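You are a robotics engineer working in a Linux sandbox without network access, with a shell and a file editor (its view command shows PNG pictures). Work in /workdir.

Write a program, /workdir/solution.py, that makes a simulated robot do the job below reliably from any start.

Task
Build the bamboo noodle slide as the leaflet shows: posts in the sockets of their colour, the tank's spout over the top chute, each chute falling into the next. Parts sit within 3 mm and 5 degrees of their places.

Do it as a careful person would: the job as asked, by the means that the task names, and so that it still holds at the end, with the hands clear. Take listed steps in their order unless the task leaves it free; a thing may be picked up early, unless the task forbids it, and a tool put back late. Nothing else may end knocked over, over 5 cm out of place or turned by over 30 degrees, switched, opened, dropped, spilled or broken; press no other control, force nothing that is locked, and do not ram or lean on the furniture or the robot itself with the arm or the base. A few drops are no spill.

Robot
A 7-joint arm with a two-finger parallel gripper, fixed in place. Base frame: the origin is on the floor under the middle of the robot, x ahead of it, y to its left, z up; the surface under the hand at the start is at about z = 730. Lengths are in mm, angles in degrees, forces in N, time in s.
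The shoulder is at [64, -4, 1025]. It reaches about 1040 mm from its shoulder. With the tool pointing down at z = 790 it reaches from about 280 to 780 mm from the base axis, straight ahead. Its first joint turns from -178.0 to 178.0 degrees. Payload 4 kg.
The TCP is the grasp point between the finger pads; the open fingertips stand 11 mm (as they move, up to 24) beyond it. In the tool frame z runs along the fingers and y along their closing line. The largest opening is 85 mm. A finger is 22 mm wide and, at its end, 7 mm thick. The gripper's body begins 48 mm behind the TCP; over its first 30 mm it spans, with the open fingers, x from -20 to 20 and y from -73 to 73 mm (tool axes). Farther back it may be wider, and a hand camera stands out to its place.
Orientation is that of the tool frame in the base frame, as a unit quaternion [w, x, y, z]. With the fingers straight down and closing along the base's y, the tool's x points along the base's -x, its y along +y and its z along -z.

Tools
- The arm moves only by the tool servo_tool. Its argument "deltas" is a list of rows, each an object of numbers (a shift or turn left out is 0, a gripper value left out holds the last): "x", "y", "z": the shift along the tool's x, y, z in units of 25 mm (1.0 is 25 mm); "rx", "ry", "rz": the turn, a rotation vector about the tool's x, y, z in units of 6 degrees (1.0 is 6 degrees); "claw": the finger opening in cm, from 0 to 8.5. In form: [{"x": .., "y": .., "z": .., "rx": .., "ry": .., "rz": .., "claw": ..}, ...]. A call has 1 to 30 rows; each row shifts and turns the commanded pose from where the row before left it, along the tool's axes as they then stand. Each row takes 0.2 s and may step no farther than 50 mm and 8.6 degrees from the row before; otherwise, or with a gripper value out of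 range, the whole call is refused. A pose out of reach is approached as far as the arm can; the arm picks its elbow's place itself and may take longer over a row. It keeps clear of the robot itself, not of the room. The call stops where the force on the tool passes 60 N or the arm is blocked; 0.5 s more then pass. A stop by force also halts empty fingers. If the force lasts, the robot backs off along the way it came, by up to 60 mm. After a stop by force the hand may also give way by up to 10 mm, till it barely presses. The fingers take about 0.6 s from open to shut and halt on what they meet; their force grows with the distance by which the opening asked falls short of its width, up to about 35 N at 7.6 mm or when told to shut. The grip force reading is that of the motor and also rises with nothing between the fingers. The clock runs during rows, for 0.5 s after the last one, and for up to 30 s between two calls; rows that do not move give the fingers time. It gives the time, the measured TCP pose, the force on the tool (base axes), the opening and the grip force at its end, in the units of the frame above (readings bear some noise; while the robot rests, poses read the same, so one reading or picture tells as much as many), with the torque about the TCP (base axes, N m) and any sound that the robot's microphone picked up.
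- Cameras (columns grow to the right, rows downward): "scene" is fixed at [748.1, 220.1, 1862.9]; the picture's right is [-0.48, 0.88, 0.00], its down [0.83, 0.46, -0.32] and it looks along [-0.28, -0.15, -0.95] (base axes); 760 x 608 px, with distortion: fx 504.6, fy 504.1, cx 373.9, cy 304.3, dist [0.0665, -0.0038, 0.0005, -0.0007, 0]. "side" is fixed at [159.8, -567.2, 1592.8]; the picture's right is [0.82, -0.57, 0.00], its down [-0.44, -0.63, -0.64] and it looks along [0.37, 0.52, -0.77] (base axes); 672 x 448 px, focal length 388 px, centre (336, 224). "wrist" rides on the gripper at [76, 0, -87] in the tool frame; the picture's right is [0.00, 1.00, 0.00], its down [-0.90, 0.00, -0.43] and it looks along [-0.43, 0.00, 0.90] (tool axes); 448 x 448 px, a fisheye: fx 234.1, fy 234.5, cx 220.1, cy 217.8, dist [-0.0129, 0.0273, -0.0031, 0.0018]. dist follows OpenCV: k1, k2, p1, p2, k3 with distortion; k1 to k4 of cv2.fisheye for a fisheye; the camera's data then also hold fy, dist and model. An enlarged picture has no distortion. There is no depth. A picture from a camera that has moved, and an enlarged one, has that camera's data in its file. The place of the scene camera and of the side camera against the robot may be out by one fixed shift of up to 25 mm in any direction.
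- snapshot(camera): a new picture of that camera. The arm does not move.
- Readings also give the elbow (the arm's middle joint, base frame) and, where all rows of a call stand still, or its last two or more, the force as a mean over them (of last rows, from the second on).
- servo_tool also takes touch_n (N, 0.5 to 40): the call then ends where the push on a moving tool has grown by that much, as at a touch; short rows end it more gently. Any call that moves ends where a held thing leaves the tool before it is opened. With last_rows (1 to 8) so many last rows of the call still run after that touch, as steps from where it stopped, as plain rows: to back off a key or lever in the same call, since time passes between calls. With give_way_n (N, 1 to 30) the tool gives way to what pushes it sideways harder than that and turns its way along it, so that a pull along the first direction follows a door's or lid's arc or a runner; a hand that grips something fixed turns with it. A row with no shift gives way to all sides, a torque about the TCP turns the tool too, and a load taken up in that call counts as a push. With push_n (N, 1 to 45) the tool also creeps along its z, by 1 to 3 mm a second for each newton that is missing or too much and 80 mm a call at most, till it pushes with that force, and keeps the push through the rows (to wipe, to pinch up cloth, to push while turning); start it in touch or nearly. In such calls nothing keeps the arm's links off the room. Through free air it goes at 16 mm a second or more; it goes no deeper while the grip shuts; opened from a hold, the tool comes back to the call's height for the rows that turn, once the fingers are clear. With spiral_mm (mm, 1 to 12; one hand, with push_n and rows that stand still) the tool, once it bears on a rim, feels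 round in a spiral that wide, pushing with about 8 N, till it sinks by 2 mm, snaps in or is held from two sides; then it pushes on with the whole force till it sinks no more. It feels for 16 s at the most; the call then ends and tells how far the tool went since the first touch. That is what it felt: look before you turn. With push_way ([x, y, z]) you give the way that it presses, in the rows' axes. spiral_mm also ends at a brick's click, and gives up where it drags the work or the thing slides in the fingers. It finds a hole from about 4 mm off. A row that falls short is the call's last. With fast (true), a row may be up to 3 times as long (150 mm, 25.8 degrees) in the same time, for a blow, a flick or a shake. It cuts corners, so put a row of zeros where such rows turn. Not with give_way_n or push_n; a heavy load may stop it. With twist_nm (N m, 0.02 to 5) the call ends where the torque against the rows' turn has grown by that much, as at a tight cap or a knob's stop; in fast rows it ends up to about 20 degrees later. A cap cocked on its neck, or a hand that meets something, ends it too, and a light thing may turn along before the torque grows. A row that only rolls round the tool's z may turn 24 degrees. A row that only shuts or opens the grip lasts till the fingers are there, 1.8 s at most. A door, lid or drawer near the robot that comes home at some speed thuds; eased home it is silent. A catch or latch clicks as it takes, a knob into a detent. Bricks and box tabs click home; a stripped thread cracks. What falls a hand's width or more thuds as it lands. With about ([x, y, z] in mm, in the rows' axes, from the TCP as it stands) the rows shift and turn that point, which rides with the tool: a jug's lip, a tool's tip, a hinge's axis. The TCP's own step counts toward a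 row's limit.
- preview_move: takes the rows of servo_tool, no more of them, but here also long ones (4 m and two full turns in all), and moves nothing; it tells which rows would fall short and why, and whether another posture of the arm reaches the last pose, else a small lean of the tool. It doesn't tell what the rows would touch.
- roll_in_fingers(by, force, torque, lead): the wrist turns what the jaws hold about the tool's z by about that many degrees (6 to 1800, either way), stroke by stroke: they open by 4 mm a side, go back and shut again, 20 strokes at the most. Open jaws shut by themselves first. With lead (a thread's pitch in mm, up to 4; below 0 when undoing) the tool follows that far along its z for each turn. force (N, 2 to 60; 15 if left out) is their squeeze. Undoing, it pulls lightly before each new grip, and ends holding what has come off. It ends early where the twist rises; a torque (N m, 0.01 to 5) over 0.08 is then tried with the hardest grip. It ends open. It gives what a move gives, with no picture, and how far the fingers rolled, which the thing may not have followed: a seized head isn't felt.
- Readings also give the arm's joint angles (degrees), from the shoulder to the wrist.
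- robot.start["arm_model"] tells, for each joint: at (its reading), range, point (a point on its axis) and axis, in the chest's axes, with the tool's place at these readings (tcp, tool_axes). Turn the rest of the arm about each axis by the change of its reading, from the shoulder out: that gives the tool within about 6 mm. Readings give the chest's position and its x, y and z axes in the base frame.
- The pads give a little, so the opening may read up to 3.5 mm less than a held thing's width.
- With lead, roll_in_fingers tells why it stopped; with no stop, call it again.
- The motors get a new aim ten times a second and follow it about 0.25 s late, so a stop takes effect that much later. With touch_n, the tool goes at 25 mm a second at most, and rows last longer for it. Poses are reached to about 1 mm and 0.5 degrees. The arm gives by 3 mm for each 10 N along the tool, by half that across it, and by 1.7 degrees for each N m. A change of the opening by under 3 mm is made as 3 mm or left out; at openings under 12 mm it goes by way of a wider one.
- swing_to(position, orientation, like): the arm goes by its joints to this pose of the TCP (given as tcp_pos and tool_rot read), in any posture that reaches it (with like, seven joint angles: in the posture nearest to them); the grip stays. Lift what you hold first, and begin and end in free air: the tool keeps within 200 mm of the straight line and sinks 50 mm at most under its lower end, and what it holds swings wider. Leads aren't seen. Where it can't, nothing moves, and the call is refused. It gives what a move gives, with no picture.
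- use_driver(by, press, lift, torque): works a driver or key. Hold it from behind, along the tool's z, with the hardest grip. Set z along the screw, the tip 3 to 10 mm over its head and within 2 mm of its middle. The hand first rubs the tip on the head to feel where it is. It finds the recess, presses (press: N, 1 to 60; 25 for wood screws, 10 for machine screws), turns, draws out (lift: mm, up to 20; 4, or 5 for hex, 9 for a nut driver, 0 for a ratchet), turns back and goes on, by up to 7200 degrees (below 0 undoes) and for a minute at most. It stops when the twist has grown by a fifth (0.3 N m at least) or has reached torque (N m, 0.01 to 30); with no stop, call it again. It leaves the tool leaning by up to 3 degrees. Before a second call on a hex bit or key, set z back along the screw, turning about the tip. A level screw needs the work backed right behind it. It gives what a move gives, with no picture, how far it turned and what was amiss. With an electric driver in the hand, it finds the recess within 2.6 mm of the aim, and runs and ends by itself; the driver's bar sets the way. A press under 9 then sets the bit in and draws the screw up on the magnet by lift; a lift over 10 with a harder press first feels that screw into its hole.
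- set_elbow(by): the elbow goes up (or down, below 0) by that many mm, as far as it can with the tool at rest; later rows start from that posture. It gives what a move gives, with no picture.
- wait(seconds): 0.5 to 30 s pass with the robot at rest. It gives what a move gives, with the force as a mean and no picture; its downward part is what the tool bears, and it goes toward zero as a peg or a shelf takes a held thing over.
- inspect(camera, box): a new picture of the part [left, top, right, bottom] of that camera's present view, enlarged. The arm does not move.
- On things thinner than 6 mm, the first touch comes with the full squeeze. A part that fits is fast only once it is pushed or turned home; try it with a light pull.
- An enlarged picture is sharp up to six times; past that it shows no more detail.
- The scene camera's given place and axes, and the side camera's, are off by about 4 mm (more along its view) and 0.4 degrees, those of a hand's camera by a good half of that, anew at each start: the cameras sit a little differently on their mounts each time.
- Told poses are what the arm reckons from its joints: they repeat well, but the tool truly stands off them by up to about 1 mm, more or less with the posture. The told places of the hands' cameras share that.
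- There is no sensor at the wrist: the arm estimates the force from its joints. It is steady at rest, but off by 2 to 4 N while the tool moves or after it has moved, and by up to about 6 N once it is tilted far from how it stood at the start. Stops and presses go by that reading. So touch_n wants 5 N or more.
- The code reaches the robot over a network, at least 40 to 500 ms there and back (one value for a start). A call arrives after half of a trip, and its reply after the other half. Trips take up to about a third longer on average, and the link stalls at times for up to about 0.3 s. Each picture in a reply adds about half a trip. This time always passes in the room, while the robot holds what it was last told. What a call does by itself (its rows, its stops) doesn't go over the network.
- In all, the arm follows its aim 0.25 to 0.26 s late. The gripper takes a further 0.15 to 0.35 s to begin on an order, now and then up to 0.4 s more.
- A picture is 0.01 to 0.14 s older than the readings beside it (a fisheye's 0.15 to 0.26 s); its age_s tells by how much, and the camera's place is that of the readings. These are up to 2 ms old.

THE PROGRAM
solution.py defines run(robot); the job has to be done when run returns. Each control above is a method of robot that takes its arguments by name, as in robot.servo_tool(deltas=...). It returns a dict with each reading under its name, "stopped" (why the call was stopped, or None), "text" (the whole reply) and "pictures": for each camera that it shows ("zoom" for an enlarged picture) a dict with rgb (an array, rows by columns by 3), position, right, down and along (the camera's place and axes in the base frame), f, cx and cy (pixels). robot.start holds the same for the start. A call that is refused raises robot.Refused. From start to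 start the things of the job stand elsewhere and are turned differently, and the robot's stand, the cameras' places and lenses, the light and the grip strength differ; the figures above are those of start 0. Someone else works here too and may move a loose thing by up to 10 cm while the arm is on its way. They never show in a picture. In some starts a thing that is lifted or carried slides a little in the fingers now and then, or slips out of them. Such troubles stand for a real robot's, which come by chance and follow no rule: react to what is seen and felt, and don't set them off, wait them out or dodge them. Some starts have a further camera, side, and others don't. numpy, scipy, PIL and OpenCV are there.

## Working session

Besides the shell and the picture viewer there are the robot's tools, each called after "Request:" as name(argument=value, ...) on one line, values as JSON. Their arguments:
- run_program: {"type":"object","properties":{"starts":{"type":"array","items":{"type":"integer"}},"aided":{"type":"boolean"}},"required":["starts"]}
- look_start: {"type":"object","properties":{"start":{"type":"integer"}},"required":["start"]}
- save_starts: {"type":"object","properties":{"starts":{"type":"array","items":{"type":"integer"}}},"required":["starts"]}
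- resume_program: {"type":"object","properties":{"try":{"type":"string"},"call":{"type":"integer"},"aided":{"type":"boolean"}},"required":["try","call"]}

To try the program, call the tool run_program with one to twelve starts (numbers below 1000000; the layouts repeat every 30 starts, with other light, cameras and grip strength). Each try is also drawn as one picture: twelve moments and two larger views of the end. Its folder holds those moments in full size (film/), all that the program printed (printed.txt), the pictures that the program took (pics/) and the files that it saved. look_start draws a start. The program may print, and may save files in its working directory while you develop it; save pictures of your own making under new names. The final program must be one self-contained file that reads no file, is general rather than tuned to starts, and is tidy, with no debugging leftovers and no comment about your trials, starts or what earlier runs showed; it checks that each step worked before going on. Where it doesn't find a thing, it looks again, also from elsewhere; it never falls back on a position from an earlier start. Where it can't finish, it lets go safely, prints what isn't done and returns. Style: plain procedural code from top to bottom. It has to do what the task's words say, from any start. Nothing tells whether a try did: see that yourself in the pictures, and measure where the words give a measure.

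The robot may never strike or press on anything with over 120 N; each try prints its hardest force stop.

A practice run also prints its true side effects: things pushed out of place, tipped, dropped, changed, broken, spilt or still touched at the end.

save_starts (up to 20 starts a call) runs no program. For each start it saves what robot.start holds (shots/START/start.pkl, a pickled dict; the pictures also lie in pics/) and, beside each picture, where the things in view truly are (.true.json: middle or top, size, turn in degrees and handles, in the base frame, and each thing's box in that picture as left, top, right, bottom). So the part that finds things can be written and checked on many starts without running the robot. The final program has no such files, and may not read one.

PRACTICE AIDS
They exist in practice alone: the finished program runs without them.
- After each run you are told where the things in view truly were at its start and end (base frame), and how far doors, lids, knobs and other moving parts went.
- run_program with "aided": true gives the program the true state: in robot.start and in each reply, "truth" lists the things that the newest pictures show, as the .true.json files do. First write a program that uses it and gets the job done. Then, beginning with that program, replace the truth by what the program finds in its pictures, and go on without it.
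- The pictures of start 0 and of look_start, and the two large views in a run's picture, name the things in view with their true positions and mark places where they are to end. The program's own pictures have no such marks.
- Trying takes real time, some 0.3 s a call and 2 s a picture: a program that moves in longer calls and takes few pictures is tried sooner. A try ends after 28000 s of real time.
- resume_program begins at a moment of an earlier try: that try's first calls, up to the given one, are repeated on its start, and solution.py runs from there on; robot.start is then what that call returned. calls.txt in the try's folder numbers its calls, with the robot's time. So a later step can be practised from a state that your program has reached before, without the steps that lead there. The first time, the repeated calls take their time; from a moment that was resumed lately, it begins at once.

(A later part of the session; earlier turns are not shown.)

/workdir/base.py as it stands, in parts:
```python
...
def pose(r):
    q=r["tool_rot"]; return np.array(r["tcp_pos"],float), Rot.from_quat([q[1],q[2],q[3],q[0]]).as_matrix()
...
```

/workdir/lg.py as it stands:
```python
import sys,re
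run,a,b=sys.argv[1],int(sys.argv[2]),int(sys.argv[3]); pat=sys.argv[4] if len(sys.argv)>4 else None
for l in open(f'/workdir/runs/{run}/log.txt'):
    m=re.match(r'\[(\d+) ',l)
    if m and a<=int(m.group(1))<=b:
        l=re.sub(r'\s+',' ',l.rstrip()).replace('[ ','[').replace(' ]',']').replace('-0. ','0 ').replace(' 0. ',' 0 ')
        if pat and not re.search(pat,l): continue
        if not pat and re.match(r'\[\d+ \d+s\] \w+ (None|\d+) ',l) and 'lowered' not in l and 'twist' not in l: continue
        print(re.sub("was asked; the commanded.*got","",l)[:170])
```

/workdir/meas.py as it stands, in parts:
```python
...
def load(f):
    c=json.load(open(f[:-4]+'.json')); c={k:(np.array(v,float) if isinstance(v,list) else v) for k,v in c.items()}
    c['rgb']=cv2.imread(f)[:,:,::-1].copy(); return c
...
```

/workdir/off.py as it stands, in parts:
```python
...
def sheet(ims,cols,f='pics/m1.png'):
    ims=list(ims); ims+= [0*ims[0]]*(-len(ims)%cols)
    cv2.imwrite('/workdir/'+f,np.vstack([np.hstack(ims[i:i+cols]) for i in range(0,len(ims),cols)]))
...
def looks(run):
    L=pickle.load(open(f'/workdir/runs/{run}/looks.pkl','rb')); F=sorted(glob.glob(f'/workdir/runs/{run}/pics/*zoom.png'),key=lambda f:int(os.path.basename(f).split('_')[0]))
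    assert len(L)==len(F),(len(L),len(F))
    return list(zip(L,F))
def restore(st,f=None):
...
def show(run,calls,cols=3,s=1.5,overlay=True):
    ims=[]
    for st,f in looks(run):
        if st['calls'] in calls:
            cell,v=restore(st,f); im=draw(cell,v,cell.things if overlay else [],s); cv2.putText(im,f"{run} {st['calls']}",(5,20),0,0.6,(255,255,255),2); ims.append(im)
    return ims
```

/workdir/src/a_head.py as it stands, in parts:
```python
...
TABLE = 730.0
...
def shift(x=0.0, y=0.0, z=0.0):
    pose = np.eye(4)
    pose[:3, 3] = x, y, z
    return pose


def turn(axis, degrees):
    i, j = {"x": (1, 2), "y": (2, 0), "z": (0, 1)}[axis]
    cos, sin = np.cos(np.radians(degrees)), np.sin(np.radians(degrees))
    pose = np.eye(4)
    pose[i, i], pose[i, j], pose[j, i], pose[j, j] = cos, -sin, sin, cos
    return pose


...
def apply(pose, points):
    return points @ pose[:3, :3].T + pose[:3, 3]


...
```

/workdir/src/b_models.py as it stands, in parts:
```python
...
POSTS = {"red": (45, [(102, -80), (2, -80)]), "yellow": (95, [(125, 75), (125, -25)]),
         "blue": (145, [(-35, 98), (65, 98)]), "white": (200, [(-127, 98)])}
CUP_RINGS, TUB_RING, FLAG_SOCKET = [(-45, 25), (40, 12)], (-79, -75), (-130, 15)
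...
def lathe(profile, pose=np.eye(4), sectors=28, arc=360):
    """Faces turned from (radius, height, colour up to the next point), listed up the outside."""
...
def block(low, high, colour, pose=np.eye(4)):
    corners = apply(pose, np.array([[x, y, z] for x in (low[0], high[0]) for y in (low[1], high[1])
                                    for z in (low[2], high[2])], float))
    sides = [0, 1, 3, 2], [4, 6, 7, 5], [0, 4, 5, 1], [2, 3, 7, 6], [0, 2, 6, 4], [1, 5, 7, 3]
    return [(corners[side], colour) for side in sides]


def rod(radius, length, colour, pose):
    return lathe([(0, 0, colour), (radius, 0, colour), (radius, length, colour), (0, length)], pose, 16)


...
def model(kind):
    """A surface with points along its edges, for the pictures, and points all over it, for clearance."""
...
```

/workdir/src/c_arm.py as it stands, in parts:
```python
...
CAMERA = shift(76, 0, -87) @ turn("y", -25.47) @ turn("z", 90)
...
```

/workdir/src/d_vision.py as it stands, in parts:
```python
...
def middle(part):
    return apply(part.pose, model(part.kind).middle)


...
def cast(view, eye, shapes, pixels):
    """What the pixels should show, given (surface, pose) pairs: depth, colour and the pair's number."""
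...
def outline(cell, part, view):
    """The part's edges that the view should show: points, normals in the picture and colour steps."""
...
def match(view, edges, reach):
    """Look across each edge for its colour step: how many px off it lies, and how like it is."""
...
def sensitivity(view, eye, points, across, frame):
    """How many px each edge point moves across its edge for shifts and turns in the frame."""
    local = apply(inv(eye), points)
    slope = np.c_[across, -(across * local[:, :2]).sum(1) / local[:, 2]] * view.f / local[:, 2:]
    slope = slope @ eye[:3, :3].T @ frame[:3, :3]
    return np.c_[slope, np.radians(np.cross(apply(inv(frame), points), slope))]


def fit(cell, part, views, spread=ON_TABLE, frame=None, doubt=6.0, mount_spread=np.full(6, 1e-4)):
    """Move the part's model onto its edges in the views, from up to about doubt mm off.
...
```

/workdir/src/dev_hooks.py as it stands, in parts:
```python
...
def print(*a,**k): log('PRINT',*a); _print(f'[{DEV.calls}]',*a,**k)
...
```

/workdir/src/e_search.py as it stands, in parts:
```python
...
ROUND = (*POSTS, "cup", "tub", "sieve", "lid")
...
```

```bash
cd /workdir; cat > ba.py <<'P'
from off import *
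import off
RUNS=[r for r in sorted(os.listdir('runs')) if os.path.exists(f'runs/{r}/looks.pkl') and r>='013']
def chute(p):
    rim=shift(z=p['h'])@turn('y',p['slope']); along=rim@turn('y',90)@turn('z',-90); R,r,a,b=p['R'],p['r'],p['a'],p['b']
    pipe=[(r,a,'pale'),(R,a,'green'),(R,0,'green'),(R,b,'pale'),(r,b,'lining'),(r,0,'lining'),(r,a)]
    wall=[(0,p['w0'],'pale'),(r,p['w0'],'pale'),(r,p['w1'],'lining'),(0,p['w1'])]
    f=lathe(pipe,along,14,180)+lathe(wall,along,14,180)
    for low,high in ((a,r),(b,R)),((a,-R),(b,-r)),((p['w0'],-r),(p['w1'],r)): f+=block((*low,-0.1),(*high,0),'pale',rim)[-1:]
    for x,h in (p['f0'],32),(p['f1'],22): f+=lathe([(0,0,'lining'),(p['fr'],0,'lining'),(p['fr'],h)],shift(x),20)
    return f
def board(p):
    T=p['top']; f=block((-p['lx'],-p['ly'],0),(p['lx'],p['ly'],T),'wood')
    for c,(_,ss) in POSTS.items():
        wall=[(p['so'],0,c),(p['so'],p['sh'],c),(p['sc'],p['sh'],c),(p['si'],p['sh']-1.5,c),(p['si'],0)]
        for s in ss: f+=lathe(wall,shift(*s,T))
    for ring,R in zip([*CUP_RINGS,TUB_RING],(p['cr'],p['cr'],p['tr'])):
        w,h=p['bw'],p['bh']
        f+=lathe([(R+o,z,'black') for o,z in ((w,0),(w,h-1.4),(w-1.3,h),(1.3-w,h),(-w,h-1.4),(-w,0))],shift(*ring,T),36)
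    return f+lathe([(p['fo'],0,'black'),(p['fo'],p['fh'],'black'),(p['fi'],p['fh'],'black'),(p['fi'],0)],shift(*FLAG_SOCKET,T))
def post(c):
    def f(p):
        S=POSTS[c][0]+p['ds']; R=p['R']
        pr=[(0,0,'green'),(R,0,'green'),(R,p['b0'],c),(R,p['b1'],'green')]
        for n in range(75,POSTS[c][0]-10,75): pr+=[(R,n-1.2,'pale'),(R+1,n,'pale'),(R,n+1.2,'green')]
        return lathe(pr+[(R,S,'green'),(p['r'],S,'pale'),(p['r'],S+p['peg']-1.2,'pale'),(p['r']-1.2,S+p['peg'],'pale'),(0,S+p['peg'])])
    return f
M={'chute':(chute,dict(h=45.6,slope=6,R=23,r=19,a=-100,b=100,w0=-99,w1=-95,f0=-50,f1=50,fr=17)),
 'board':(board,dict(top=20,lx=165,ly=135,so=20.2,sh=17.5,sc=16.9,si=15.4,cr=25.7,tr=52.6,bw=2.3,bh=4.7,fo=12,fh=24,fi=6.5)),
 'cup':(lambda p:lathe([(0,0,'blue'),(p['r0'],0,'blue'),(p['R'],p['h'],'blue'),(p['r'],p['h'],'china'),(p['ri'],p['b'],'china'),(0,p['b'])]),dict(r0=22.3,R=28,h=48,r=25,ri=20,b=5)),
 'tub':(lambda p:lathe([(0,0,'staves'),(p['r0'],0,'staves'),(p['R'],p['h'],'wood'),(p['r'],p['h'],'staves'),(p['ri'],p['b'],'staves'),(0,p['b'])],sectors=36),dict(r0=49.3,R=49.3,h=42,r=45.4,ri=45.4,b=5)),
 'sieve':(lambda p:lathe([(0,0,'orange'),(p['r0'],0,'orange'),(p['r1'],p['h0'],'orange'),(p['R'],p['h0'],'orange'),(p['R'],p['h'],'orange'),(p['r'],p['h'],'wicker'),(p['ri'],p['b'],'wicker'),(0,p['b'])],sectors=36),dict(r0=30,r1=44,h0=28,R=52,h=32,r=42,ri=28,b=2.5)),
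 'tank':(lambda p:lathe([(0,0,'green'),(p['R'],0,'green'),(p['R'],p['n']-1.2,'pale'),(p['R']+.7,p['n'],'pale'),(p['R'],p['n']+1.2,'green'),(p['R'],p['h'],'green'),(p['r'],p['h'],'lining'),(p['r'],p['b'],'lining'),(0,p['b'])])+rod(p['sr'],p['sl'],'pale',shift(25,0,p['sz'])@turn('y',p['sa'])),dict(R=26.7,n=16,h=60,r=23,b=20,sr=5,sl=36,sz=27,sa=93)),
 'lid':(lambda p:lathe([(0,0,'wood'),(p['r0'],0,'wood'),(p['r0'],p['h0'],'wood'),(p['R'],p['h0'],'wood'),(p['R'],p['h1'],'wood'),(p['r'],p['h1'],'black'),(p['r'],p['h'],'black'),(0,p['h'])]),dict(r0=22.4,h0=6,R=28,h1=12,r=8.8,h=28)),
 **{c:(post(c),dict(ds=0,R=15,b0=21,b1=35,r=10,peg=12)) for c in POSTS}}
base_faces=off.faces_of; CUR={}
off.faces_of=lambda k: M[k][0](CUR[k]) if k in CUR else base_faces(k)
def data(kind,maxd):
    out=[]
    for run in RUNS:
        prev=None; n=0
        for st,f in looks(run):
            cell=restore(st); eye=(st['tool']@CAMERA)[:3,3]
            for i,p in enumerate(cell.things):
                if p.kind!=kind or norm(middle(p)-eye)>maxd: continue
                if p is cell.held:
                    if prev is None or prev['held'] is None: out.append((st,f,i,'hand'))
                elif p.step is None and abs(p.pose[2,3]-TABLE)<0.1 and p.pose[2,2]>0.9999: out.append((st,f,i,'table'))
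            prev=st
    return out
def solve(kind,maxd=330,most=60,fixed=()):
    CUR[kind]=P={k:v+0.013 for k,v in M[kind][1].items()}; names=[k for k in P if k not in fixed]; D=data(kind,maxd)
    D=[d for d in D if d[3]=='hand']+[d for d in D if d[3]!='hand'][::1+len(D)//most]
    V=[]
    for st,f,i,how in D:
        cell,v=restore(st,f); V.append((cell,v,cell.things[i],how))
    P0=dict(P)
    for it in range(4):
        J=[]
        for k in names:
            CUR[kind]={**P,k:P[k]+0.005}; J.append(off.model.__wrapped__(kind).points)
        CUR[kind]=P; off.model.cache_clear(); B=off.model(kind).points; tree=cKDTree(B)
        for n,Q in enumerate(J):
            d,ix=cKDTree(Q).query(B); J[n]=(Q[ix]-B)/0.005*(d<0.05)[:,None]
        J=np.stack(J,-1); H=np.eye(len(names))/9; g=np.array([P0[k]-P[k] for k in names])/9; sc={'hand':[],'table':[]}
        for cell,v,p,how in V:
            fit(cell,p,[v],np.array([3,3,.01,.001,.001,.001 if kind in ROUND else 3]),doubt=3)
            e=outline(cell,p,v)
            if not e or p.score<0.3 or p.edges<30: continue
            sc[how].append(p.score)
            eye=v.told@cell.mount; scale=v.f/norm(e.points-eye[:3,3],axis=1).mean(); reach=np.hypot(1.5,0.5*scale)*(1.6 if it<2 else 1)
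            o,l=match(v,e,reach); w=l/(1+(o/(0.6*reach))**2)/reach**2
            S=sensitivity(v,eye,e.points,e.across,p.pose); ix=tree.query(apply(inv(p.pose),e.points))[1]
            A=np.einsum('ni,nik->nk',S[:,:3],J[ix]); S=sensitivity(v,eye,e.points,e.across,shift(*middle(p)))
            N=S.T*w@S+np.diag(1/np.array([3,3,.3,.3,.3,3])**2); C=A.T*w@S
            H+=A.T*w@A-C@inv(N)@C.T; g+=A.T*w@o-C@inv(N)@(S.T*w@o)
        d=np.linalg.solve(H,g)
        for k,x in zip(names,d): P[k]+=x
        if it in (0,3): print(kind,it,{h:(len(s),round(np.mean(s),3) if s else 0) for h,s in sc.items()})
    print('  ',' '.join(f'{k}={P[k]:.2f}({M[kind][1][k]},±{s:.2f})' for k,s in zip(names,np.sqrt(np.diag(inv(H))))),flush=True)
if __name__=='__main__':
    for k in sys.argv[1:]: solve(k,420 if k=='board' else 330)
P
(OMP_NUM_THREADS=1 python ba.py chute cup tub sieve tank lid > /tmp/ba1.txt 2>&1 &) ; OMP_NUM_THREADS=1 python ba.py red yellow blue white board; cat /tmp/ba1.txt
```

```text
red 0 {'hand': (9, np.float64(0.483)), 'table': (10, np.float64(0.712))}
red 3 {'hand': (9, np.float64(0.596)), 'table': (10, np.float64(0.763))}
   ds=-1.00(0,±0.14) R=15.15(15,±0.04) b0=20.87(21,±0.16) b1=35.15(35,±0.15) r=10.11(10,±0.03) peg=11.98(12,±0.09)
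yellow 0 {'hand': (3, np.float64(0.514)), 'table': (29, np.float64(0.673))}
yellow 3 {'hand': (3, np.float64(0.539)), 'table': (29, np.float64(0.689))}
   ds=-0.22(0,±0.11) R=14.80(15,±0.04) b0=20.36(21,±0.16) b1=35.10(35,±0.15) r=10.06(10,±0.05) peg=11.83(12,±0.12)
blue 0 {'hand': (2, np.float64(0.556)), 'table': (4, np.float64(0.651))}
blue 3 {'hand': (2, np.float64(0.608)), 'table': (4, np.float64(0.68))}
   ds=-0.33(0,±0.23) R=14.91(15,±0.06) b0=20.33(21,±0.55) b1=36.07(35,±0.47) r=10.06(10,±0.07) peg=11.87(12,±0.17)
white 0 {'hand': (2, np.float64(0.511)), 'table': (7, np.float64(0.655))}
white 3 {'hand': (2, np.float64(0.551)), 'table': (7, np.float64(0.682))}
   ds=0.24(0,±0.29) R=14.84(15,±0.06) b0=19.48(21,±0.96) b1=37.71(35,±0.84) r=10.07(10,±0.07) peg=11.73(12,±0.23)
board 0 {'hand': (0, 0), 'table': (50, np.float64(0.594))}
board 3 {'hand': (0, 0), 'table': (50, np.float64(0.618))}
   top=20.13(20,±0.11) lx=164.05(165,±0.09) ly=133.82(135,±0.07) so=20.49(20.2,±0.02) sh=16.64(17.5,±0.11) sc=15.26(16.9,±0.04) si=15.28(15.4,±0.06) cr=25.68(25.7,±0.03) tr=52.61(52.6,±0.04) bw=2.22(2.3,±0.02) bh=5.62(4.7,±0.13) fo=11.70(12,±0.07) fh=23.47(24,±0.29) fi=6.52(6.5,±0.12)
chute 0 {'hand': (23, np.float64(0.649)), 'table': (7, np.float64(0.795))}
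chute 3 {'hand': (23, np.float64(0.69)), 'table': (7, np.float64(0.821))}
   h=42.77(45.6,±0.39) slope=6.04(6,±0.11) R=23.50(23,±0.09) r=19.73(19,±0.08) a=-101.76(-100,±0.91) b=101.62(100,±0.76) w0=-100.91(-99,±0.69) w1=-95.90(-95,±0.74) f0=-50.25(-50,±0.91) f1=50.83(50,±1.11) fr=18.31(17,±0.47)
cup 0 {'hand': (11, np.float64(0.42)), 'table': (11, np.float64(0.575))}
cup 3 {'hand': (11, np.float64(0.485)), 'table': (11, np.float64(0.622))}
   r0=20.74(22.3,±0.20) R=27.81(28,±0.07) h=48.42(48,±0.28) r=25.04(25,±0.07) ri=20.35(20,±0.25) b=4.40(5,±0.64)
tub 0 {'hand': (4, np.float64(0.55)), 'table': (4, np.float64(0.604))}
tub 3 {'hand': (4, np.float64(0.611)), 'table': (4, np.float64(0.702))}
   r0=50.28(49.3,±0.21) R=50.16(49.3,±0.13) h=40.45(42,±0.32) r=45.47(45.4,±0.12) ri=44.30(45.4,±0.36) b=5.32(5,±0.63)
sieve 0 {'hand': (5, np.float64(0.576)), 'table': (3, np.float64(0.855))}
sieve 3 {'hand': (5, np.float64(0.588)), 'table': (3, np.float64(0.882))}
   r0=30.01(30,±3.00) r1=44.01(44,±3.00) h0=27.41(28,±0.79) R=51.80(52,±0.24) h=31.98(32,±0.66) r=41.91(42,±0.19) ri=28.01(28,±3.00) b=2.51(2.5,±3.00)
tank 0 {'hand': (1, np.float64(0.426)), 'table': (1, np.float64(0.517))}
tank 3 {'hand': (1, np.float64(0.542)), 'table': (1, np.float64(0.588))}
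   R=27.42(26.7,±0.25) n=14.15(16,±0.62) h=58.39(60,±0.47) r=23.06(23,±0.22) b=18.37(20,±0.92) sr=5.49(5,±0.19) sl=35.70(36,±0.37) sz=28.20(27,±1.57) sa=94.24(93,±2.42)
lid 0 {'hand': (2, np.float64(0.577)), 'table': (4, np.float64(0.678))}
lid 3 {'hand': (2, np.float64(0.611)), 'table': (4, np.float64(0.725))}
   r0=22.30(22.4,±0.92) h0=7.43(6,±0.84) R=27.84(28,±0.15) h1=12.18(12,±0.80) r=8.52(8.8,±0.09) h=28.26(28,±0.68)
```

```bash
cd /workdir; python lg.py 014_start7 227 268 | cut -c1-170; python lg.py 014_start7 294 384 | cut -c1-170
```

```text
[227 394s] fit sieve 0.77 n152 d [-1.61 0.8 0.59 0.06 -0.36 -0.] at [610.13 95.29 764.59]
[227 394s] misfit 0.48 [0.17 -0.26 1.39 0.22 0.3 -0.07]
[227 394s] ==== STEP 4 red real 363
[227 394s] planned in 2.0
[227 394s] take red [316.98 134.96 730.] cost 7.8 tilt 12 joints [29. 35. 124. 1. 33. 3.] goal [429.06 111.14 750.]
[232 404s] fit board 0.64 n659 d [0.24 1.36 0 0 0 0.05] at [526.1 26.29 730.]
[232 404s] fit red 0.71 n156 d [0.24 0.94 0 0. 0 0.] at [317.22 135.89 730.]
[232 404s] fit yellow 0.00 n0 d [0. 0 0 0 0. 0.] at [450.14 237.03 730.]
[232 404s] fit red 0.70 n158 d [0.05 0.7 0 0 0 -0.] at [300.46 219.95 730.]
[232 404s] fit white 0.67 n190 d [0.03 0.41 0 0 0. 0.] at [322.51 283.66 730.]
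[232 404s] fit yellow 0.48 n158 d [-0.01 1.02 0 0 0 -0.] at [358.16 229.54 730.]
[235 408s] fit red 0.73 n126 d [0.95 0.57 0 0 0 0.] at [317.93 135.52 730.]
[239 415s] gripped 29.6 off [0.03 0.25 -0.62 0 -0.21 0.27] j3 0.4
[242 418s] fit red 0.62 n90 d [-1.16 -1.33 -0.9 -0.39 0.47 0.09] at [316.33 134.39 764.11]
[242 418s] fit red 0.64 n93 d [0.14 -0.03 0.1 -0.03 0.21 0.02] at [316.37 134.35 764.21]
[247 423s] fit red 0.55 n94 d [0.24 0.18 0 0.35 0.21 0.01] at [396.6 43.98 802.59]
[247 423s] fit red 0.54 n93 d [-0.02 0.02 0.02 0.13 0.14 0.01] at [396.51 44.06 802.61]
[247 423s] fit board 0.63 n123 d [0.74 0.53 0.35 0 0 0.07] at [526.6 25.46 730.35]
[251 431s] stop servo_tool stopped in row 11: the force on the tool changed by as much as  [-1.6, 1.4, -1.5] [430.1, 112.0, 809.9]
[251 431s] lowered 14.15 off [0.58 -0.04 14.14 -0.06 0.14 0.15] force [-1.6 1.4 -1.5] j3 4.6
[259 442s] fit red 0.61 n92 d [0.26 0.04 0.05 -0.38 -0.49 -0.02] at [367.45 69.12 802.05]
[259 442s] fit red 0.60 n91 d [0.07 0.01 0.05 -0.08 0.1 -0.01] at [367.46 69.09 802.09]
[259 442s] fit board 0.59 n88 d [1. 0.11 0.76 0 0 -0.01] at [526.86 25.04 730.75]
[263 451s] lowered -1.55 off [1.14 0.41 -1.55 -0.15 -0.06 -0.35] force [-0.9 -0.1 2.8] j3 -0.6
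[267 456s] fit red 0.60 n108 d [0.45 0.13 -0.21 0.18 0.87 0.] at [428.87 111.47 748.99]
[267 456s] misfit 0.64 [1.2 0.19 -1.76 -0.04 -0.94 -0.35]
[267 456s] ==== STEP 5 red real 416
[267 456s] planned in 4.4
[267 456s] take white [322.48 283.25 730.] cost 10.6 tilt 0 joints [47. 19. 109. 0 52. -2.] goal [480. -240. 730.]
[294 501s] ==== STEP 5 red real 454
[294 501s] planned in 1.6
[294 501s] take red [300.41 219.25 730.] cost 7.2 tilt 0 joints [42. 32. 129. 0 19. -10.] goal [528.86 104.89 750.]
[300 511s] fit board 0.67 n845 d [-0.08 1.72 0 0. 0 0.1] at [525.77 26.64 730.]
[300 511s] fit chute 0.71 n34 d [-0.83 0.22 0 0 0 -0.14] at [477.66 384.9 730.]
[300 511s] fit red 0.66 n152 d [-0.58 0.36 0 0 0 -0.] at [299.83 219.6 730.]
[300 511s] fit yellow 0.66 n153 d [0.32 0.77 0 0. 0 -0.] at [358.49 229.29 730.]
[300 511s] fit yellow 0.72 n172 d [-0.07 0.71 0 0. 0 -0.] at [450.08 237.73 730.]
[303 514s] fit red 0.78 n121 d [0.68 0.3 0 0 0 -0.] at [301.09 219.54 730.]
[307 521s] gripped 29.6 off [0.04 -0.04 -0.2 0.25 -0.05 0.36] j3 -1.6
[310 524s] fit red 0.71 n92 d [-0.03 -0.58 -0.51 -0.34 0.74 0.01] at [300.6 218.63 764.7]
[310 524s] fit red 0.70 n93 d [0.03 -0.03 0 0.05 0.01 -0.] at [300.63 218.62 764.7]
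[317 533s] fit red 0.49 n92 d [-0.13 0.1 -0.66 0.02 -0.2 -0.01] at [473.42 155.43 802.33]
[317 533s] fit red 0.49 n92 d [-0.07 0.01 -0.11 -0.02 -0.03 -0.] at [473.37 155.43 802.22]
[317 533s] fit board 0.52 n131 d [0.85 0.21 0.24 0 0 0.05] at [526.71 25.13 730.24]
[321 540s] stop servo_tool stopped in row 11: the force on the tool changed by as much as  [0.9, -1.4, -1.8] [529.2, 105.5, 809.6]
[321 540s] lowered 13.88 off [0.59 -0.05 13.88 -0.01 0.19 -0.43] force [0.9 -1.4 -1.8] j3 0.3
[327 547s] fit red 0.49 n92 d [0.22 0.1 0.17 0.02 -0.09 -0.] at [473.57 155.09 802.39]
[327 547s] fit red 0.49 n92 d [-0.01 0.01 -0.02 0 -0.01 0.] at [473.56 155.1 802.37]
[327 547s] fit board 0.52 n133 d [1. 0.34 0.13 0 0 0.1] at [526.86 25.26 730.13]
[331 554s] stop servo_tool stopped in row 12: the force on the tool changed by as much as  [0.9, 0.9, -1.5] [528.7, 105.7, 808.9]
[331 554s] lowered 13.44 off [0.97 -0.03 13.45 0.33 0.14 0.1] force [0.9 0.9 -1.5] j3 0.2
[337 561s] fit red 0.49 n92 d [0.11 0.05 0.23 0.01 0.02 0.] at [473.75 155.44 803.6]
[337 561s] fit red 0.49 n92 d [0.01 0 0.02 -0.01 0 0.] at [473.76 155.44 803.62]
[337 561s] fit board 0.52 n135 d [0.93 0.36 0.17 0 0 -0.04] at [526.78 25.29 730.16]
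[341 568s] stop servo_tool stopped in row 12: the force on the tool changed by as much as  [-1.0, 0.5, 2.0] [530.0, 105.7, 810.4]
[341 568s] lowered 15.17 off [-0.1 0.17 15.17 0.3 -0.11 -0.1] force [-1. 0.5 2.] j3 0.1
[347 574s] fit red 0.49 n92 d [-0.19 -0.04 -0.16 0.09 0.12 0.01] at [473.07 154.59 801.56]
[347 574s] fit red 0.48 n92 d [-0.02 0 -0.03 0.03 0 0.] at [473.05 154.6 801.53]
[347 574s] fit board 0.51 n132 d [0.91 0.3 0.12 0 0 0.1] at [526.77 25.22 730.12]
[351 583s] lowered -0.98 off [0.79 0.21 -0.98 0.17 -0.09 -0.23] force [-1.2 -1.4 4.6] j3 0.1
[355 588s] fit red 0.62 n100 d [0.8 0.41 0.11 -0.06 0.48 -0.] at [529.47 105.21 749.24]
[355 588s] misfit 0.3 [0.16 -0.05 -0.87 0.13 -0.57 -0.23]
[355 588s] ==== STEP 6 chute real 539
[355 588s] planned in 0.2
[355 588s] take chute [653.29 366.88 730.] cost 1.5 tilt 0 joints [32. 70. 36. 0 74. -143.] goal [478.96 108.02 795.]
[361 601s] fit chute 0.88 n299 d [-0.07 -1.02 0 0 0 0.06] at [478.43 383.65 730.]
[361 601s] fit chute 0.92 n251 d [-0.31 -0.34 0 0 0 0.19] at [652.98 366.53 730.]
[361 601s] fit chute 0.91 n253 d [0.06 -1.03 0 0 0 0.06] at [556.35 360.93 730.]
[361 601s] fit blue 0.78 n183 d [0.08 0.1 0 0 0 0.] at [730.54 225.51 730.]
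[364 605s] fit chute 0.85 n254 d [0.56 -0.39 0 0 0 0.07] at [653.85 366.48 730.]
[368 612s] gripped 45.6 off [-0.37 0.74 0.5 -0.13 -0.22 0.02] j3 2.2
[371 615s] fit chute 0.68 n103 d [0.1 -0.07 1.98 0.26 -0.09 -0.04] at [654.36 366.29 766.38]
[371 615s] fit chute 0.68 n103 d [0.08 0.08 0.14 0.1 -0.04 -0.03] at [654.46 366.42 766.51]
[379 630s] fit chute 0.70 n229 d [-0.31 -0.62 0.08 0.12 0.03 -0.04] at [430.44 50.41 842.19]
[379 630s] fit chute 0.71 n228 d [-0.02 -0.06 0.04 0 0.06 0.04] at [430.39 50.35 842.23]
[379 630s] fit board 0.69 n590 d [0.41 0.02 -0.87 -0.07 -0.02 -0.] at [526.27 24.92 729.12]
[379 630s] fit red 0.64 n204 d [-0.01 0.22 -0.19 0.03 0.07 -0.] at [429.42 111.4 748.79]
[379 630s] fit red 0.62 n186 d [0.5 0.75 0.21 0.06 -0.08 -0.] at [529.8 105.69 749.23]
[383 638s] stop servo_tool stopped in row 13: the force on the tool changed by as much as  [-0.7, 1.3, -1.1] [479.6, 109.0, 836.9]
[383 638s] lowered 3.01 off [0.08 0.62 3.02 0.08 0.05 -0.14] force [-0.7 1.3 -1.1] j3 -0.4
```

```bash
cd /workdir; python - <<'P'
from off import *
print([st['calls'] for st,f in looks('014_start7')][16:60])
sheet(show('014_start7',[235,242,247,248,310,317,318,371,379,380],cols=4,s=1)[:8],4)
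P
```

```text
[58, 61, 68, 74, 76, 84, 89, 92, 99, 105, 107, 115, 120, 123, 130, 135, 137, 145, 150, 153, 160, 171, 174, 177, 180, 183, 186, 189, 192, 195, 198, 202, 205, 212, 217, 219, 227, 232, 235, 242, 245, 247, 257, 259]
```

```bash
cd /workdir; python - <<'P'
from off import *
L=[st['calls'] for st,f in looks('014_start7')]; print(L[44:62])
sheet(show('014_start7',[160,242,247,371],s=1.4,overlay=False),2)
P
```

```text
[192, 195, 198, 202, 205, 212, 217, 219, 227, 232, 235, 242, 245, 247, 257, 259, 267, 272]
```

View /workdir/pics/m1.png

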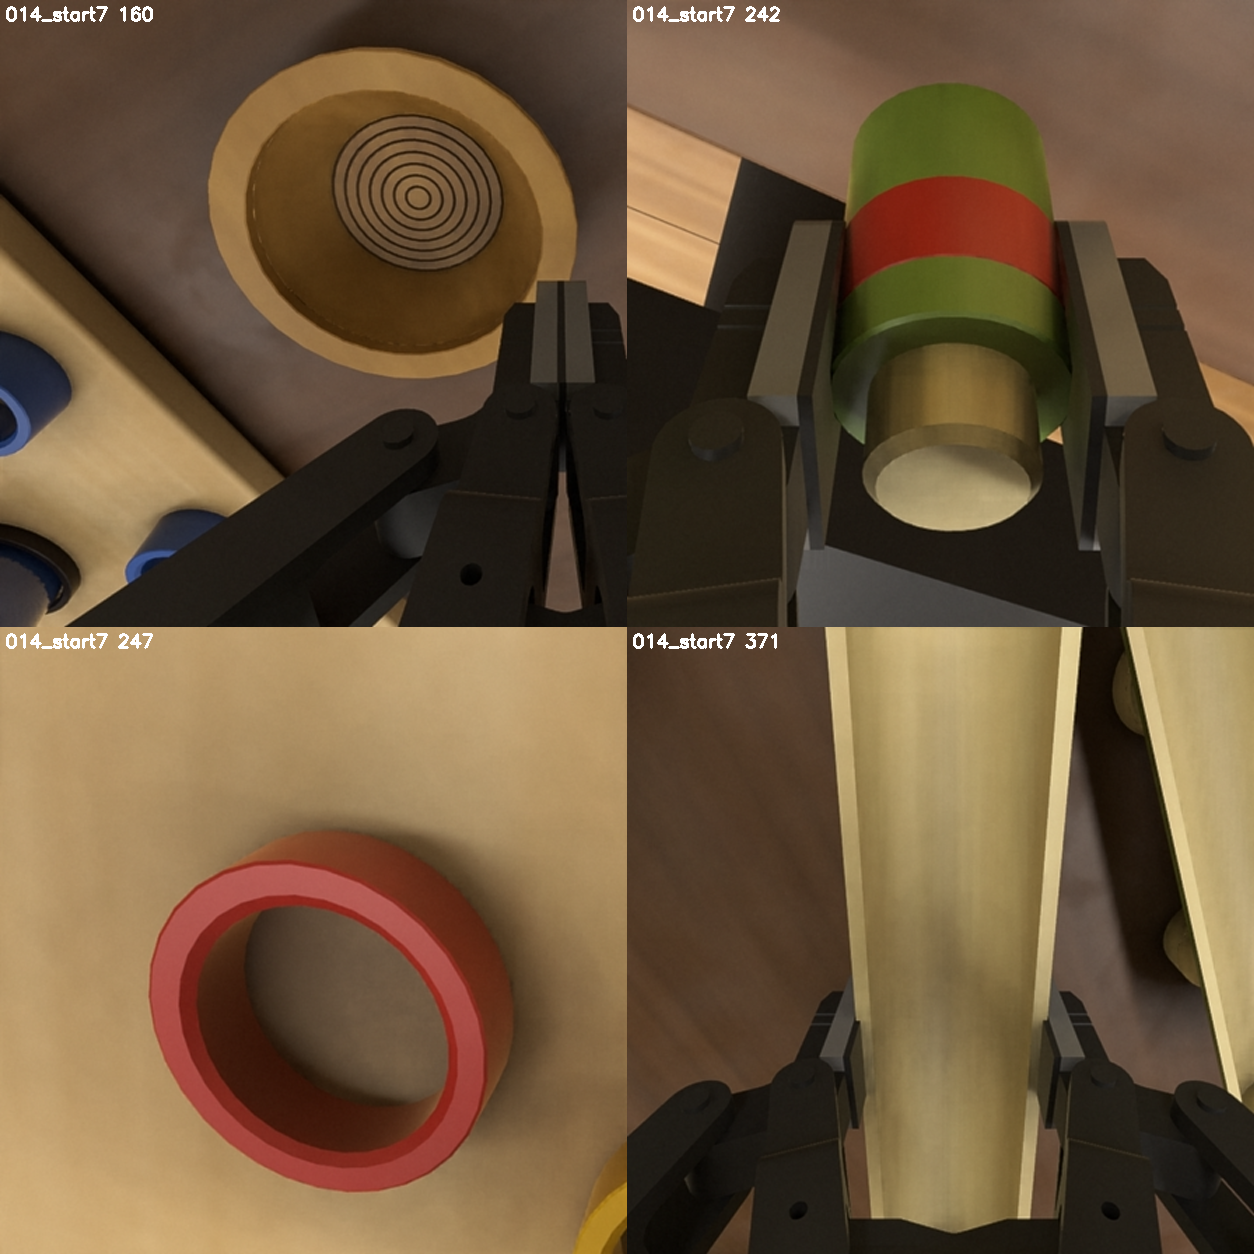

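```bash
cd /workdir; grep -n "inspect" runs/014_start7/calls.txt | sed -n '20,34p;70,76p' | cut -c1-150; python - <<'P'
from off import *
for st,f in looks('014_start7'):
    if st['calls'] in (160,242,247,371,377,379,232):
        c=json.load(open(f[:-4]+'.json')); print(st['calls'],os.path.basename(f),c['f'],c['cx'],c['cy'],cv2.imread(f).shape,'angles',np.degrees(np.arctan(np.array([0-c['cy'],448-c['cy'],-c['cx'],448-c['cx']])/c['f'])))
P
sed -n '158,162p;369,380p' runs/014_start7/calls.txt | cut -c1-200
```

```text
74:74 165.9 s inspect
76:76 167.4 s inspect
84:84 180.8 s inspect
89:89 187.7 s inspect
92:92 191.3 s inspect
99:99 200.8 s inspect
105:105 211.3 s inspect
107:107 212.8 s inspect
115:115 225.9 s inspect
120:120 233.2 s inspect
123:123 237.1 s inspect
130:130 246.5 s inspect
135:135 255.5 s inspect
137:137 256.9 s inspect
145:145 269.0 s inspect
317:317 532.8 s inspect
325:325 545.3 s inspect
327:327 546.8 s inspect
335:335 559.4 s inspect
337:337 560.9 s inspect
345:345 573.1 s inspect
347:347 574.6 s inspect
160 187_zoom.png 396.4 397.2 159.6 (448, 448, 3) angles [-21.93  36.04 -45.06   7.3 ]
232 265_zoom.png 219.3 215.8 211.2 (448, 448, 3) angles [-43.92  47.2  -44.54  46.64]
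242 276_zoom.png 678.9 224.1 87.0 (448, 448, 3) angles [ -7.3   28.   -18.27  18.25]
247 281_zoom.png 871.6 567.0 590.4 (448, 448, 3) angles [-34.11  -9.28 -33.05  -7.77]
371 412_zoom.png 314.5 228.4 212.5 (448, 448, 3) angles [-34.05  36.83 -35.99  34.92]
377 418_zoom.png 313.8 228.4 210.3 (448, 448, 3) angles [-33.83  37.14 -36.05  34.98]
379 420_zoom.png 276.4 310.6 305.9 (448, 448, 3) angles [-47.9   27.21 -48.33  26.43]
158 288.5 s servo_tool
159 289.7 s wait
160 289.9 s inspect
161 291.5 s servo_tool
162 293.0 s servo_tool
369 613.6 s servo_tool
370 614.8 s wait
371 615.0 s inspect
372 617.2 s servo_tool
373 621.4 s swing_to
374 625.6 s swing_to
375 627.1 s servo_tool
376 628.2 s wait
377 628.4 s inspect
378 629.7 s wait
379 629.9 s inspect
380 632.6 s servo_tool
```

```bash
cd /workdir; python - <<'P'
from off import *
ims=[]
for run in ['014_start0','014_start2','014_start3','014_start7','013_start2']:
    n=0
    for st,f in looks(run):
        if st['held'] is not None and st['things'][st['held']][0] in('cup','flag'):
            k=st['things'][st['held']][0]; print(run,st['calls'],k,end='; ')
ims=show('014_start2',[68,74],s=1,overlay=True)+show('014_start3',[68,99],s=1,overlay=True)+show('014_start7',[68,99],s=1,overlay=False)
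print(len(ims)); sheet(ims,3)
P
python lg.py 014_start2 0 2000 'cup' | cut -c1-140 | head -40
```

```text
014_start0 68 cup; 014_start0 74 cup; 014_start0 76 cup; 014_start0 99 cup; 014_start0 104 cup; 014_start0 106 cup; 014_start0 932 flag; 014_start0 937 flag; 014_start0 939 flag; 014_start0 942 flag; 014_start0 944 flag; 014_start2 69 cup; 014_start2 75 cup; 014_start2 77 cup; 014_start2 141 cup; 014_start2 146 cup; 014_start2 148 cup; 014_start3 68 cup; 014_start3 73 cup; 014_start3 75 cup; 014_start3 98 cup; 014_start3 103 cup; 014_start3 105 cup; 014_start7 68 cup; 014_start7 74 cup; 014_start7 76 cup; 014_start7 99 cup; 014_start7 105 cup; 014_start7 107 cup; 013_start2 69 cup; 3
[53 97s] cup None 0.63 [457.9 -408.06 730.] -1 1.0
[53 97s] cup None 0.57 [658.46 -359.57 730.] 5 1.0
[53 97s] ==== STEP 0 cup real 131
[53 97s] take cup [457.9 -408.06 730.] cost 0.4 tilt 0 joints [-46. 52. 79. 0 49. 0.] goal [493.42 176.01 750.]
[59 138s] fit cup 0.62 n128 d [1.11 -1.18 0 0. 0 -0.] at [459.01 -409.24 730.]
[59 138s] fit cup 0.63 n125 d [0.76 -1.68 0 0. 0 -0.] at [659.22 -361.25 730.]
[62 141s] fit cup 0.57 n126 d [0.62 -0.78 0 0. 0 0.] at [458.52 -408.84 730.]
[69 150s] fit cup 0.29 n77 d [-0.44 0.76 -1.51 0.63 0.95 0.03] at [457.28 -407.92 763.6]
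[69 150s] fit cup 0.39 n75 d [0.2 0.11 0.2 -0.42 0.07 0.] at [457.45 -407.99 763.79]
[69 150s] fit cup 0.17 n71 d [-1.82 1.89 1.22 -2.66 -2.3 0.05] at [450.68 -401.43 767.13]
[69 150s] fit cup 0.18 n72 d [-0.25 0.26 -0.93 -0.46 -0.27 0.02] at [450.53 -401.36 766.17]
[69 150s] fit cup 0.16 n71 d [-1.4 1.43 0.7 1.28 1.22 -0.02] at [462.77 -413.68 766.94]
[69 150s] fit cup 0.17 n70 d [-1.03 1.11 -1.01 0.71 0.55 0.01] at [461.51 -412.28 765.84]
[69 150s] fit cup 0.09 n58 d [-0.1 0.08 -1.29 0.23 0.24 0.01] at [445.26 -395.78 768.57]
[69 150s] fit cup 0.09 n60 d [-0.18 0.19 -0.26 0.07 0.08 0.] at [445.06 -395.56 768.33]
[69 150s] fit cup 0.09 n78 d [-1.66 1.67 1.91 1.29 0.94 0.12] at [468.78 -419.66 771.7]
[69 150s] fit cup 0.09 n77 d [0.46 -0.49 0.38 0.24 0.43 -0.08] at [469.07 -420.07 771.99]
[69 150s] fit cup 0.09 n58 d [-0.01 0.13 -0.04 0.51 0.5 -0.] at [438.57 -388.7 777.97]
[69 150s] fit cup 0.10 n58 d [-0.07 0.11 -0.13 0.13 0.08 -0.03] at [438.49 -388.55 777.89]
[69 150s] fit cup 0.04 n32 d [-1.36 1.43 3.19 -0.96 -0.95 0.02] at [476.39 -427.44 781.9]
[69 150s] fit cup 0.07 n27 d [-0.67 0.69 0.26 -0.18 -0.17 0.] at [475.77 -426.81 782.24]
[69 150s] fit cup 0.21 n94 d [-2.78 3. 3.74 -0.41 -0.29 -0.06] at [455.45 -406.11 756.84]
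[69 150s] fit cup 0.21 n92 d [0.11 -0.03 0.17 -0.04 0.07 -0.04] at [455.53 -406.16 757.02]
[69 150s] fit cup 0.10 n88 d [-1.19 1.21 7.91 1.46 1.36 -0.02] at [449.83 -400.43 762.39]
[69 150s] fit cup 0.13 n88 d [1.67 -1.74 2.03 0.94 0.99 -0.] at [451.1 -401.79 764.6]
[69 150s] fit cup 0.20 n85 d [1.43 -1.46 1.24 -0.06 0.13 -0.05] at [466.04 -417.11 755.65]
[69 150s] fit cup 0.22 n85 d [0.35 -0.32 0.62 -0.27 -0.11 -0.05] at [466.43 -417.54 756.3]
[69 150s] fit cup 0.07 n65 d [-2.03 2.22 5.37 0.77 0.7 -0.02] at [443.17 -393.44 763.38]
[69 150s] fit cup 0.11 n64 d [0.12 -0.14 2.3 -0.1 -0.09 0.01] at [443.33 -393.61 765.65]
[69 150s] fit cup 0.06 n72 d [1.88 -1.9 -1.84 0.19 0.05 0.08] at [472.64 -423.65 756.24]
[69 150s] fit cup 0.06 n72 d [0.49 -0.51 0.51 0.26 0.21 0.04] at [473.05 -424.07 756.68]
[69 150s] fit cup 0.04 n78 d [-0.46 0.45 0.45 0.07 0.11 0.03] at [438.21 -388.51 766.28]
[69 150s] fit cup 0.04 n78 d [0.05 -0.08 0.19 0.03 0.08 0.02] at [438.24 -388.59 766.5]
[69 150s] fit cup 0.01 n27 d [-0.22 0.22 0.18 0.01 0.02 -0.01] at [477.27 -428.4 766.45]
[69 150s] fit cup 0.02 n28 d [-0.16 0.15 0.55 -0.21 -0.19 -0.] at [477.16 -428.31 767.09]
[77 161s] fit cup 0.30 n76 d [1.73 0.15 1.12 0.09 -0.39 -0.03] at [467.12 106.89 791.31]
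[77 161s] fit cup 0.32 n77 d [0.08 -0.13 0.05 -0.04 0.04 -0.02] at [467.18 106.74 791.36]
[77 161s] fit cup 0.11 n81 d [0.23 0.09 -1.37 0.4 -1.76 0.] at [456.77 104.51 789.97]
[77 161s] fit cup 0.14 n83 d [-0.39 -0.11 -1.32 0.05 -0.21 -0.] at [456.47 104.42 788.64]
[77 161s] fit cup 0.21 n70 d [-1.92 -0.53 1.18 -1.46 4.86 -0.04] at [470.72 108.02 792.13]
```

```bash
cd /workdir; python - <<'P'
from off import *
ims=show('014_start2',[69,75],s=1,overlay=False)+show('014_start3',[68],s=1,overlay=True)+show('014_start0',[932,937,942],s=1,overlay=True)
sheet(ims,3)
P
```

```text
(no output)
```

View /workdir/pics/m1.png

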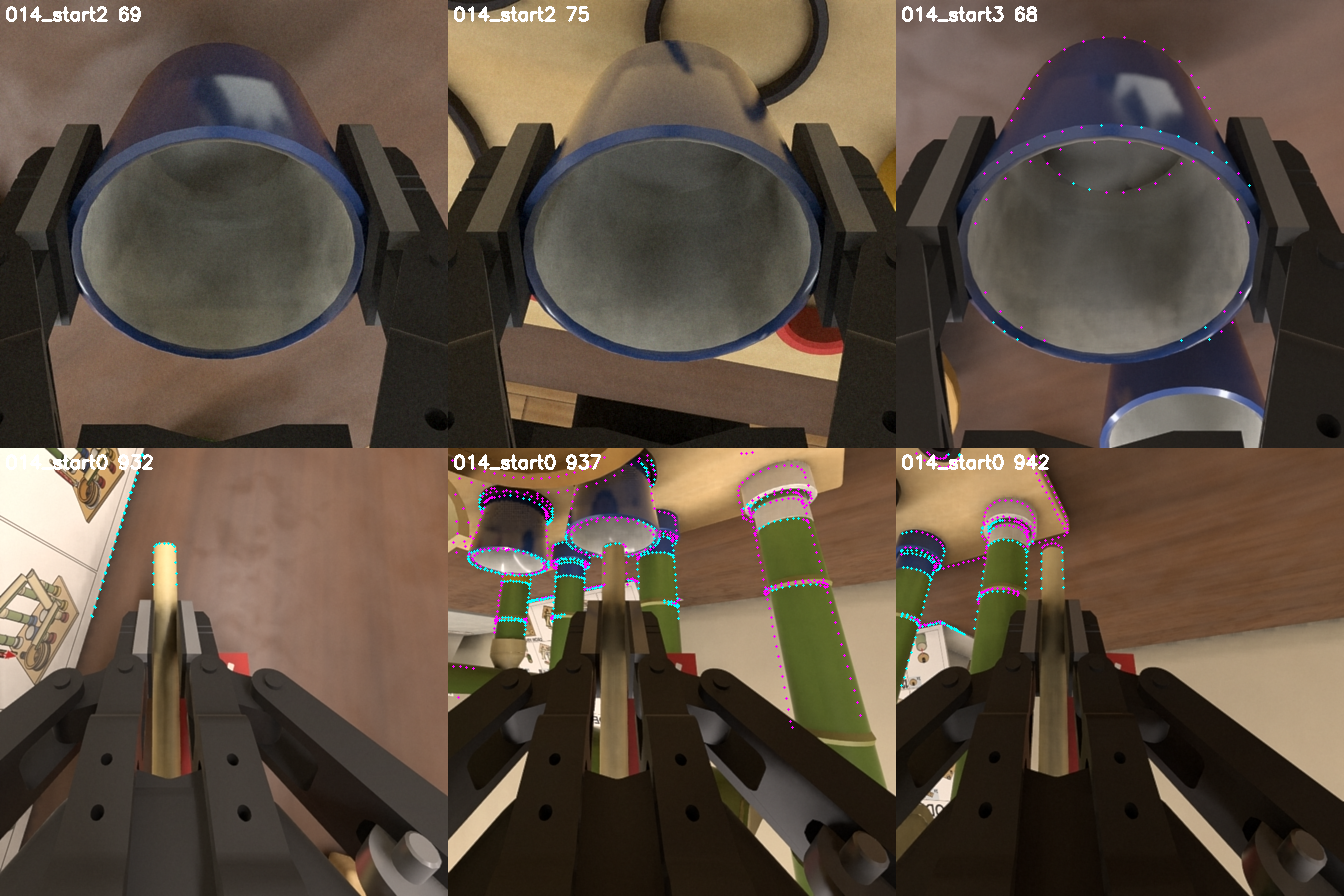

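```bash
cd /workdir; cat > t_mask.py <<'P'
from off import *
ims=[]
for run,calls in [('014_start2',[69]),('014_start0',[932,941]),('014_start7',[242,371,232,130])]:
    for st,f in looks(run):
        if st['calls'] in calls:
            cell,v=restore(st,f); im=np.ascontiguousarray((255*(v.rgb[:,:,::-1]/255)**0.6).astype(np.uint8))
            u,w=np.meshgrid(np.arange(0,448,2.),np.arange(0,448,2.))
            m=np.concatenate([cast(v,v.told@cell.mount,[(v.fingers,np.eye(4))],p)[2] for p in np.array_split(np.c_[u.ravel(),w.ravel()],8)]).reshape(u.shape)==0
            cs,_=cv2.findContours(cv2.resize(m.astype(np.uint8),(448,448),interpolation=0),cv2.RETR_LIST,cv2.CHAIN_APPROX_NONE); cv2.drawContours(im,cs,-1,(0,255,255),1); ims.append(im)
sheet(ims,3)
P
python t_mask.py
```

```text
(no output)
```

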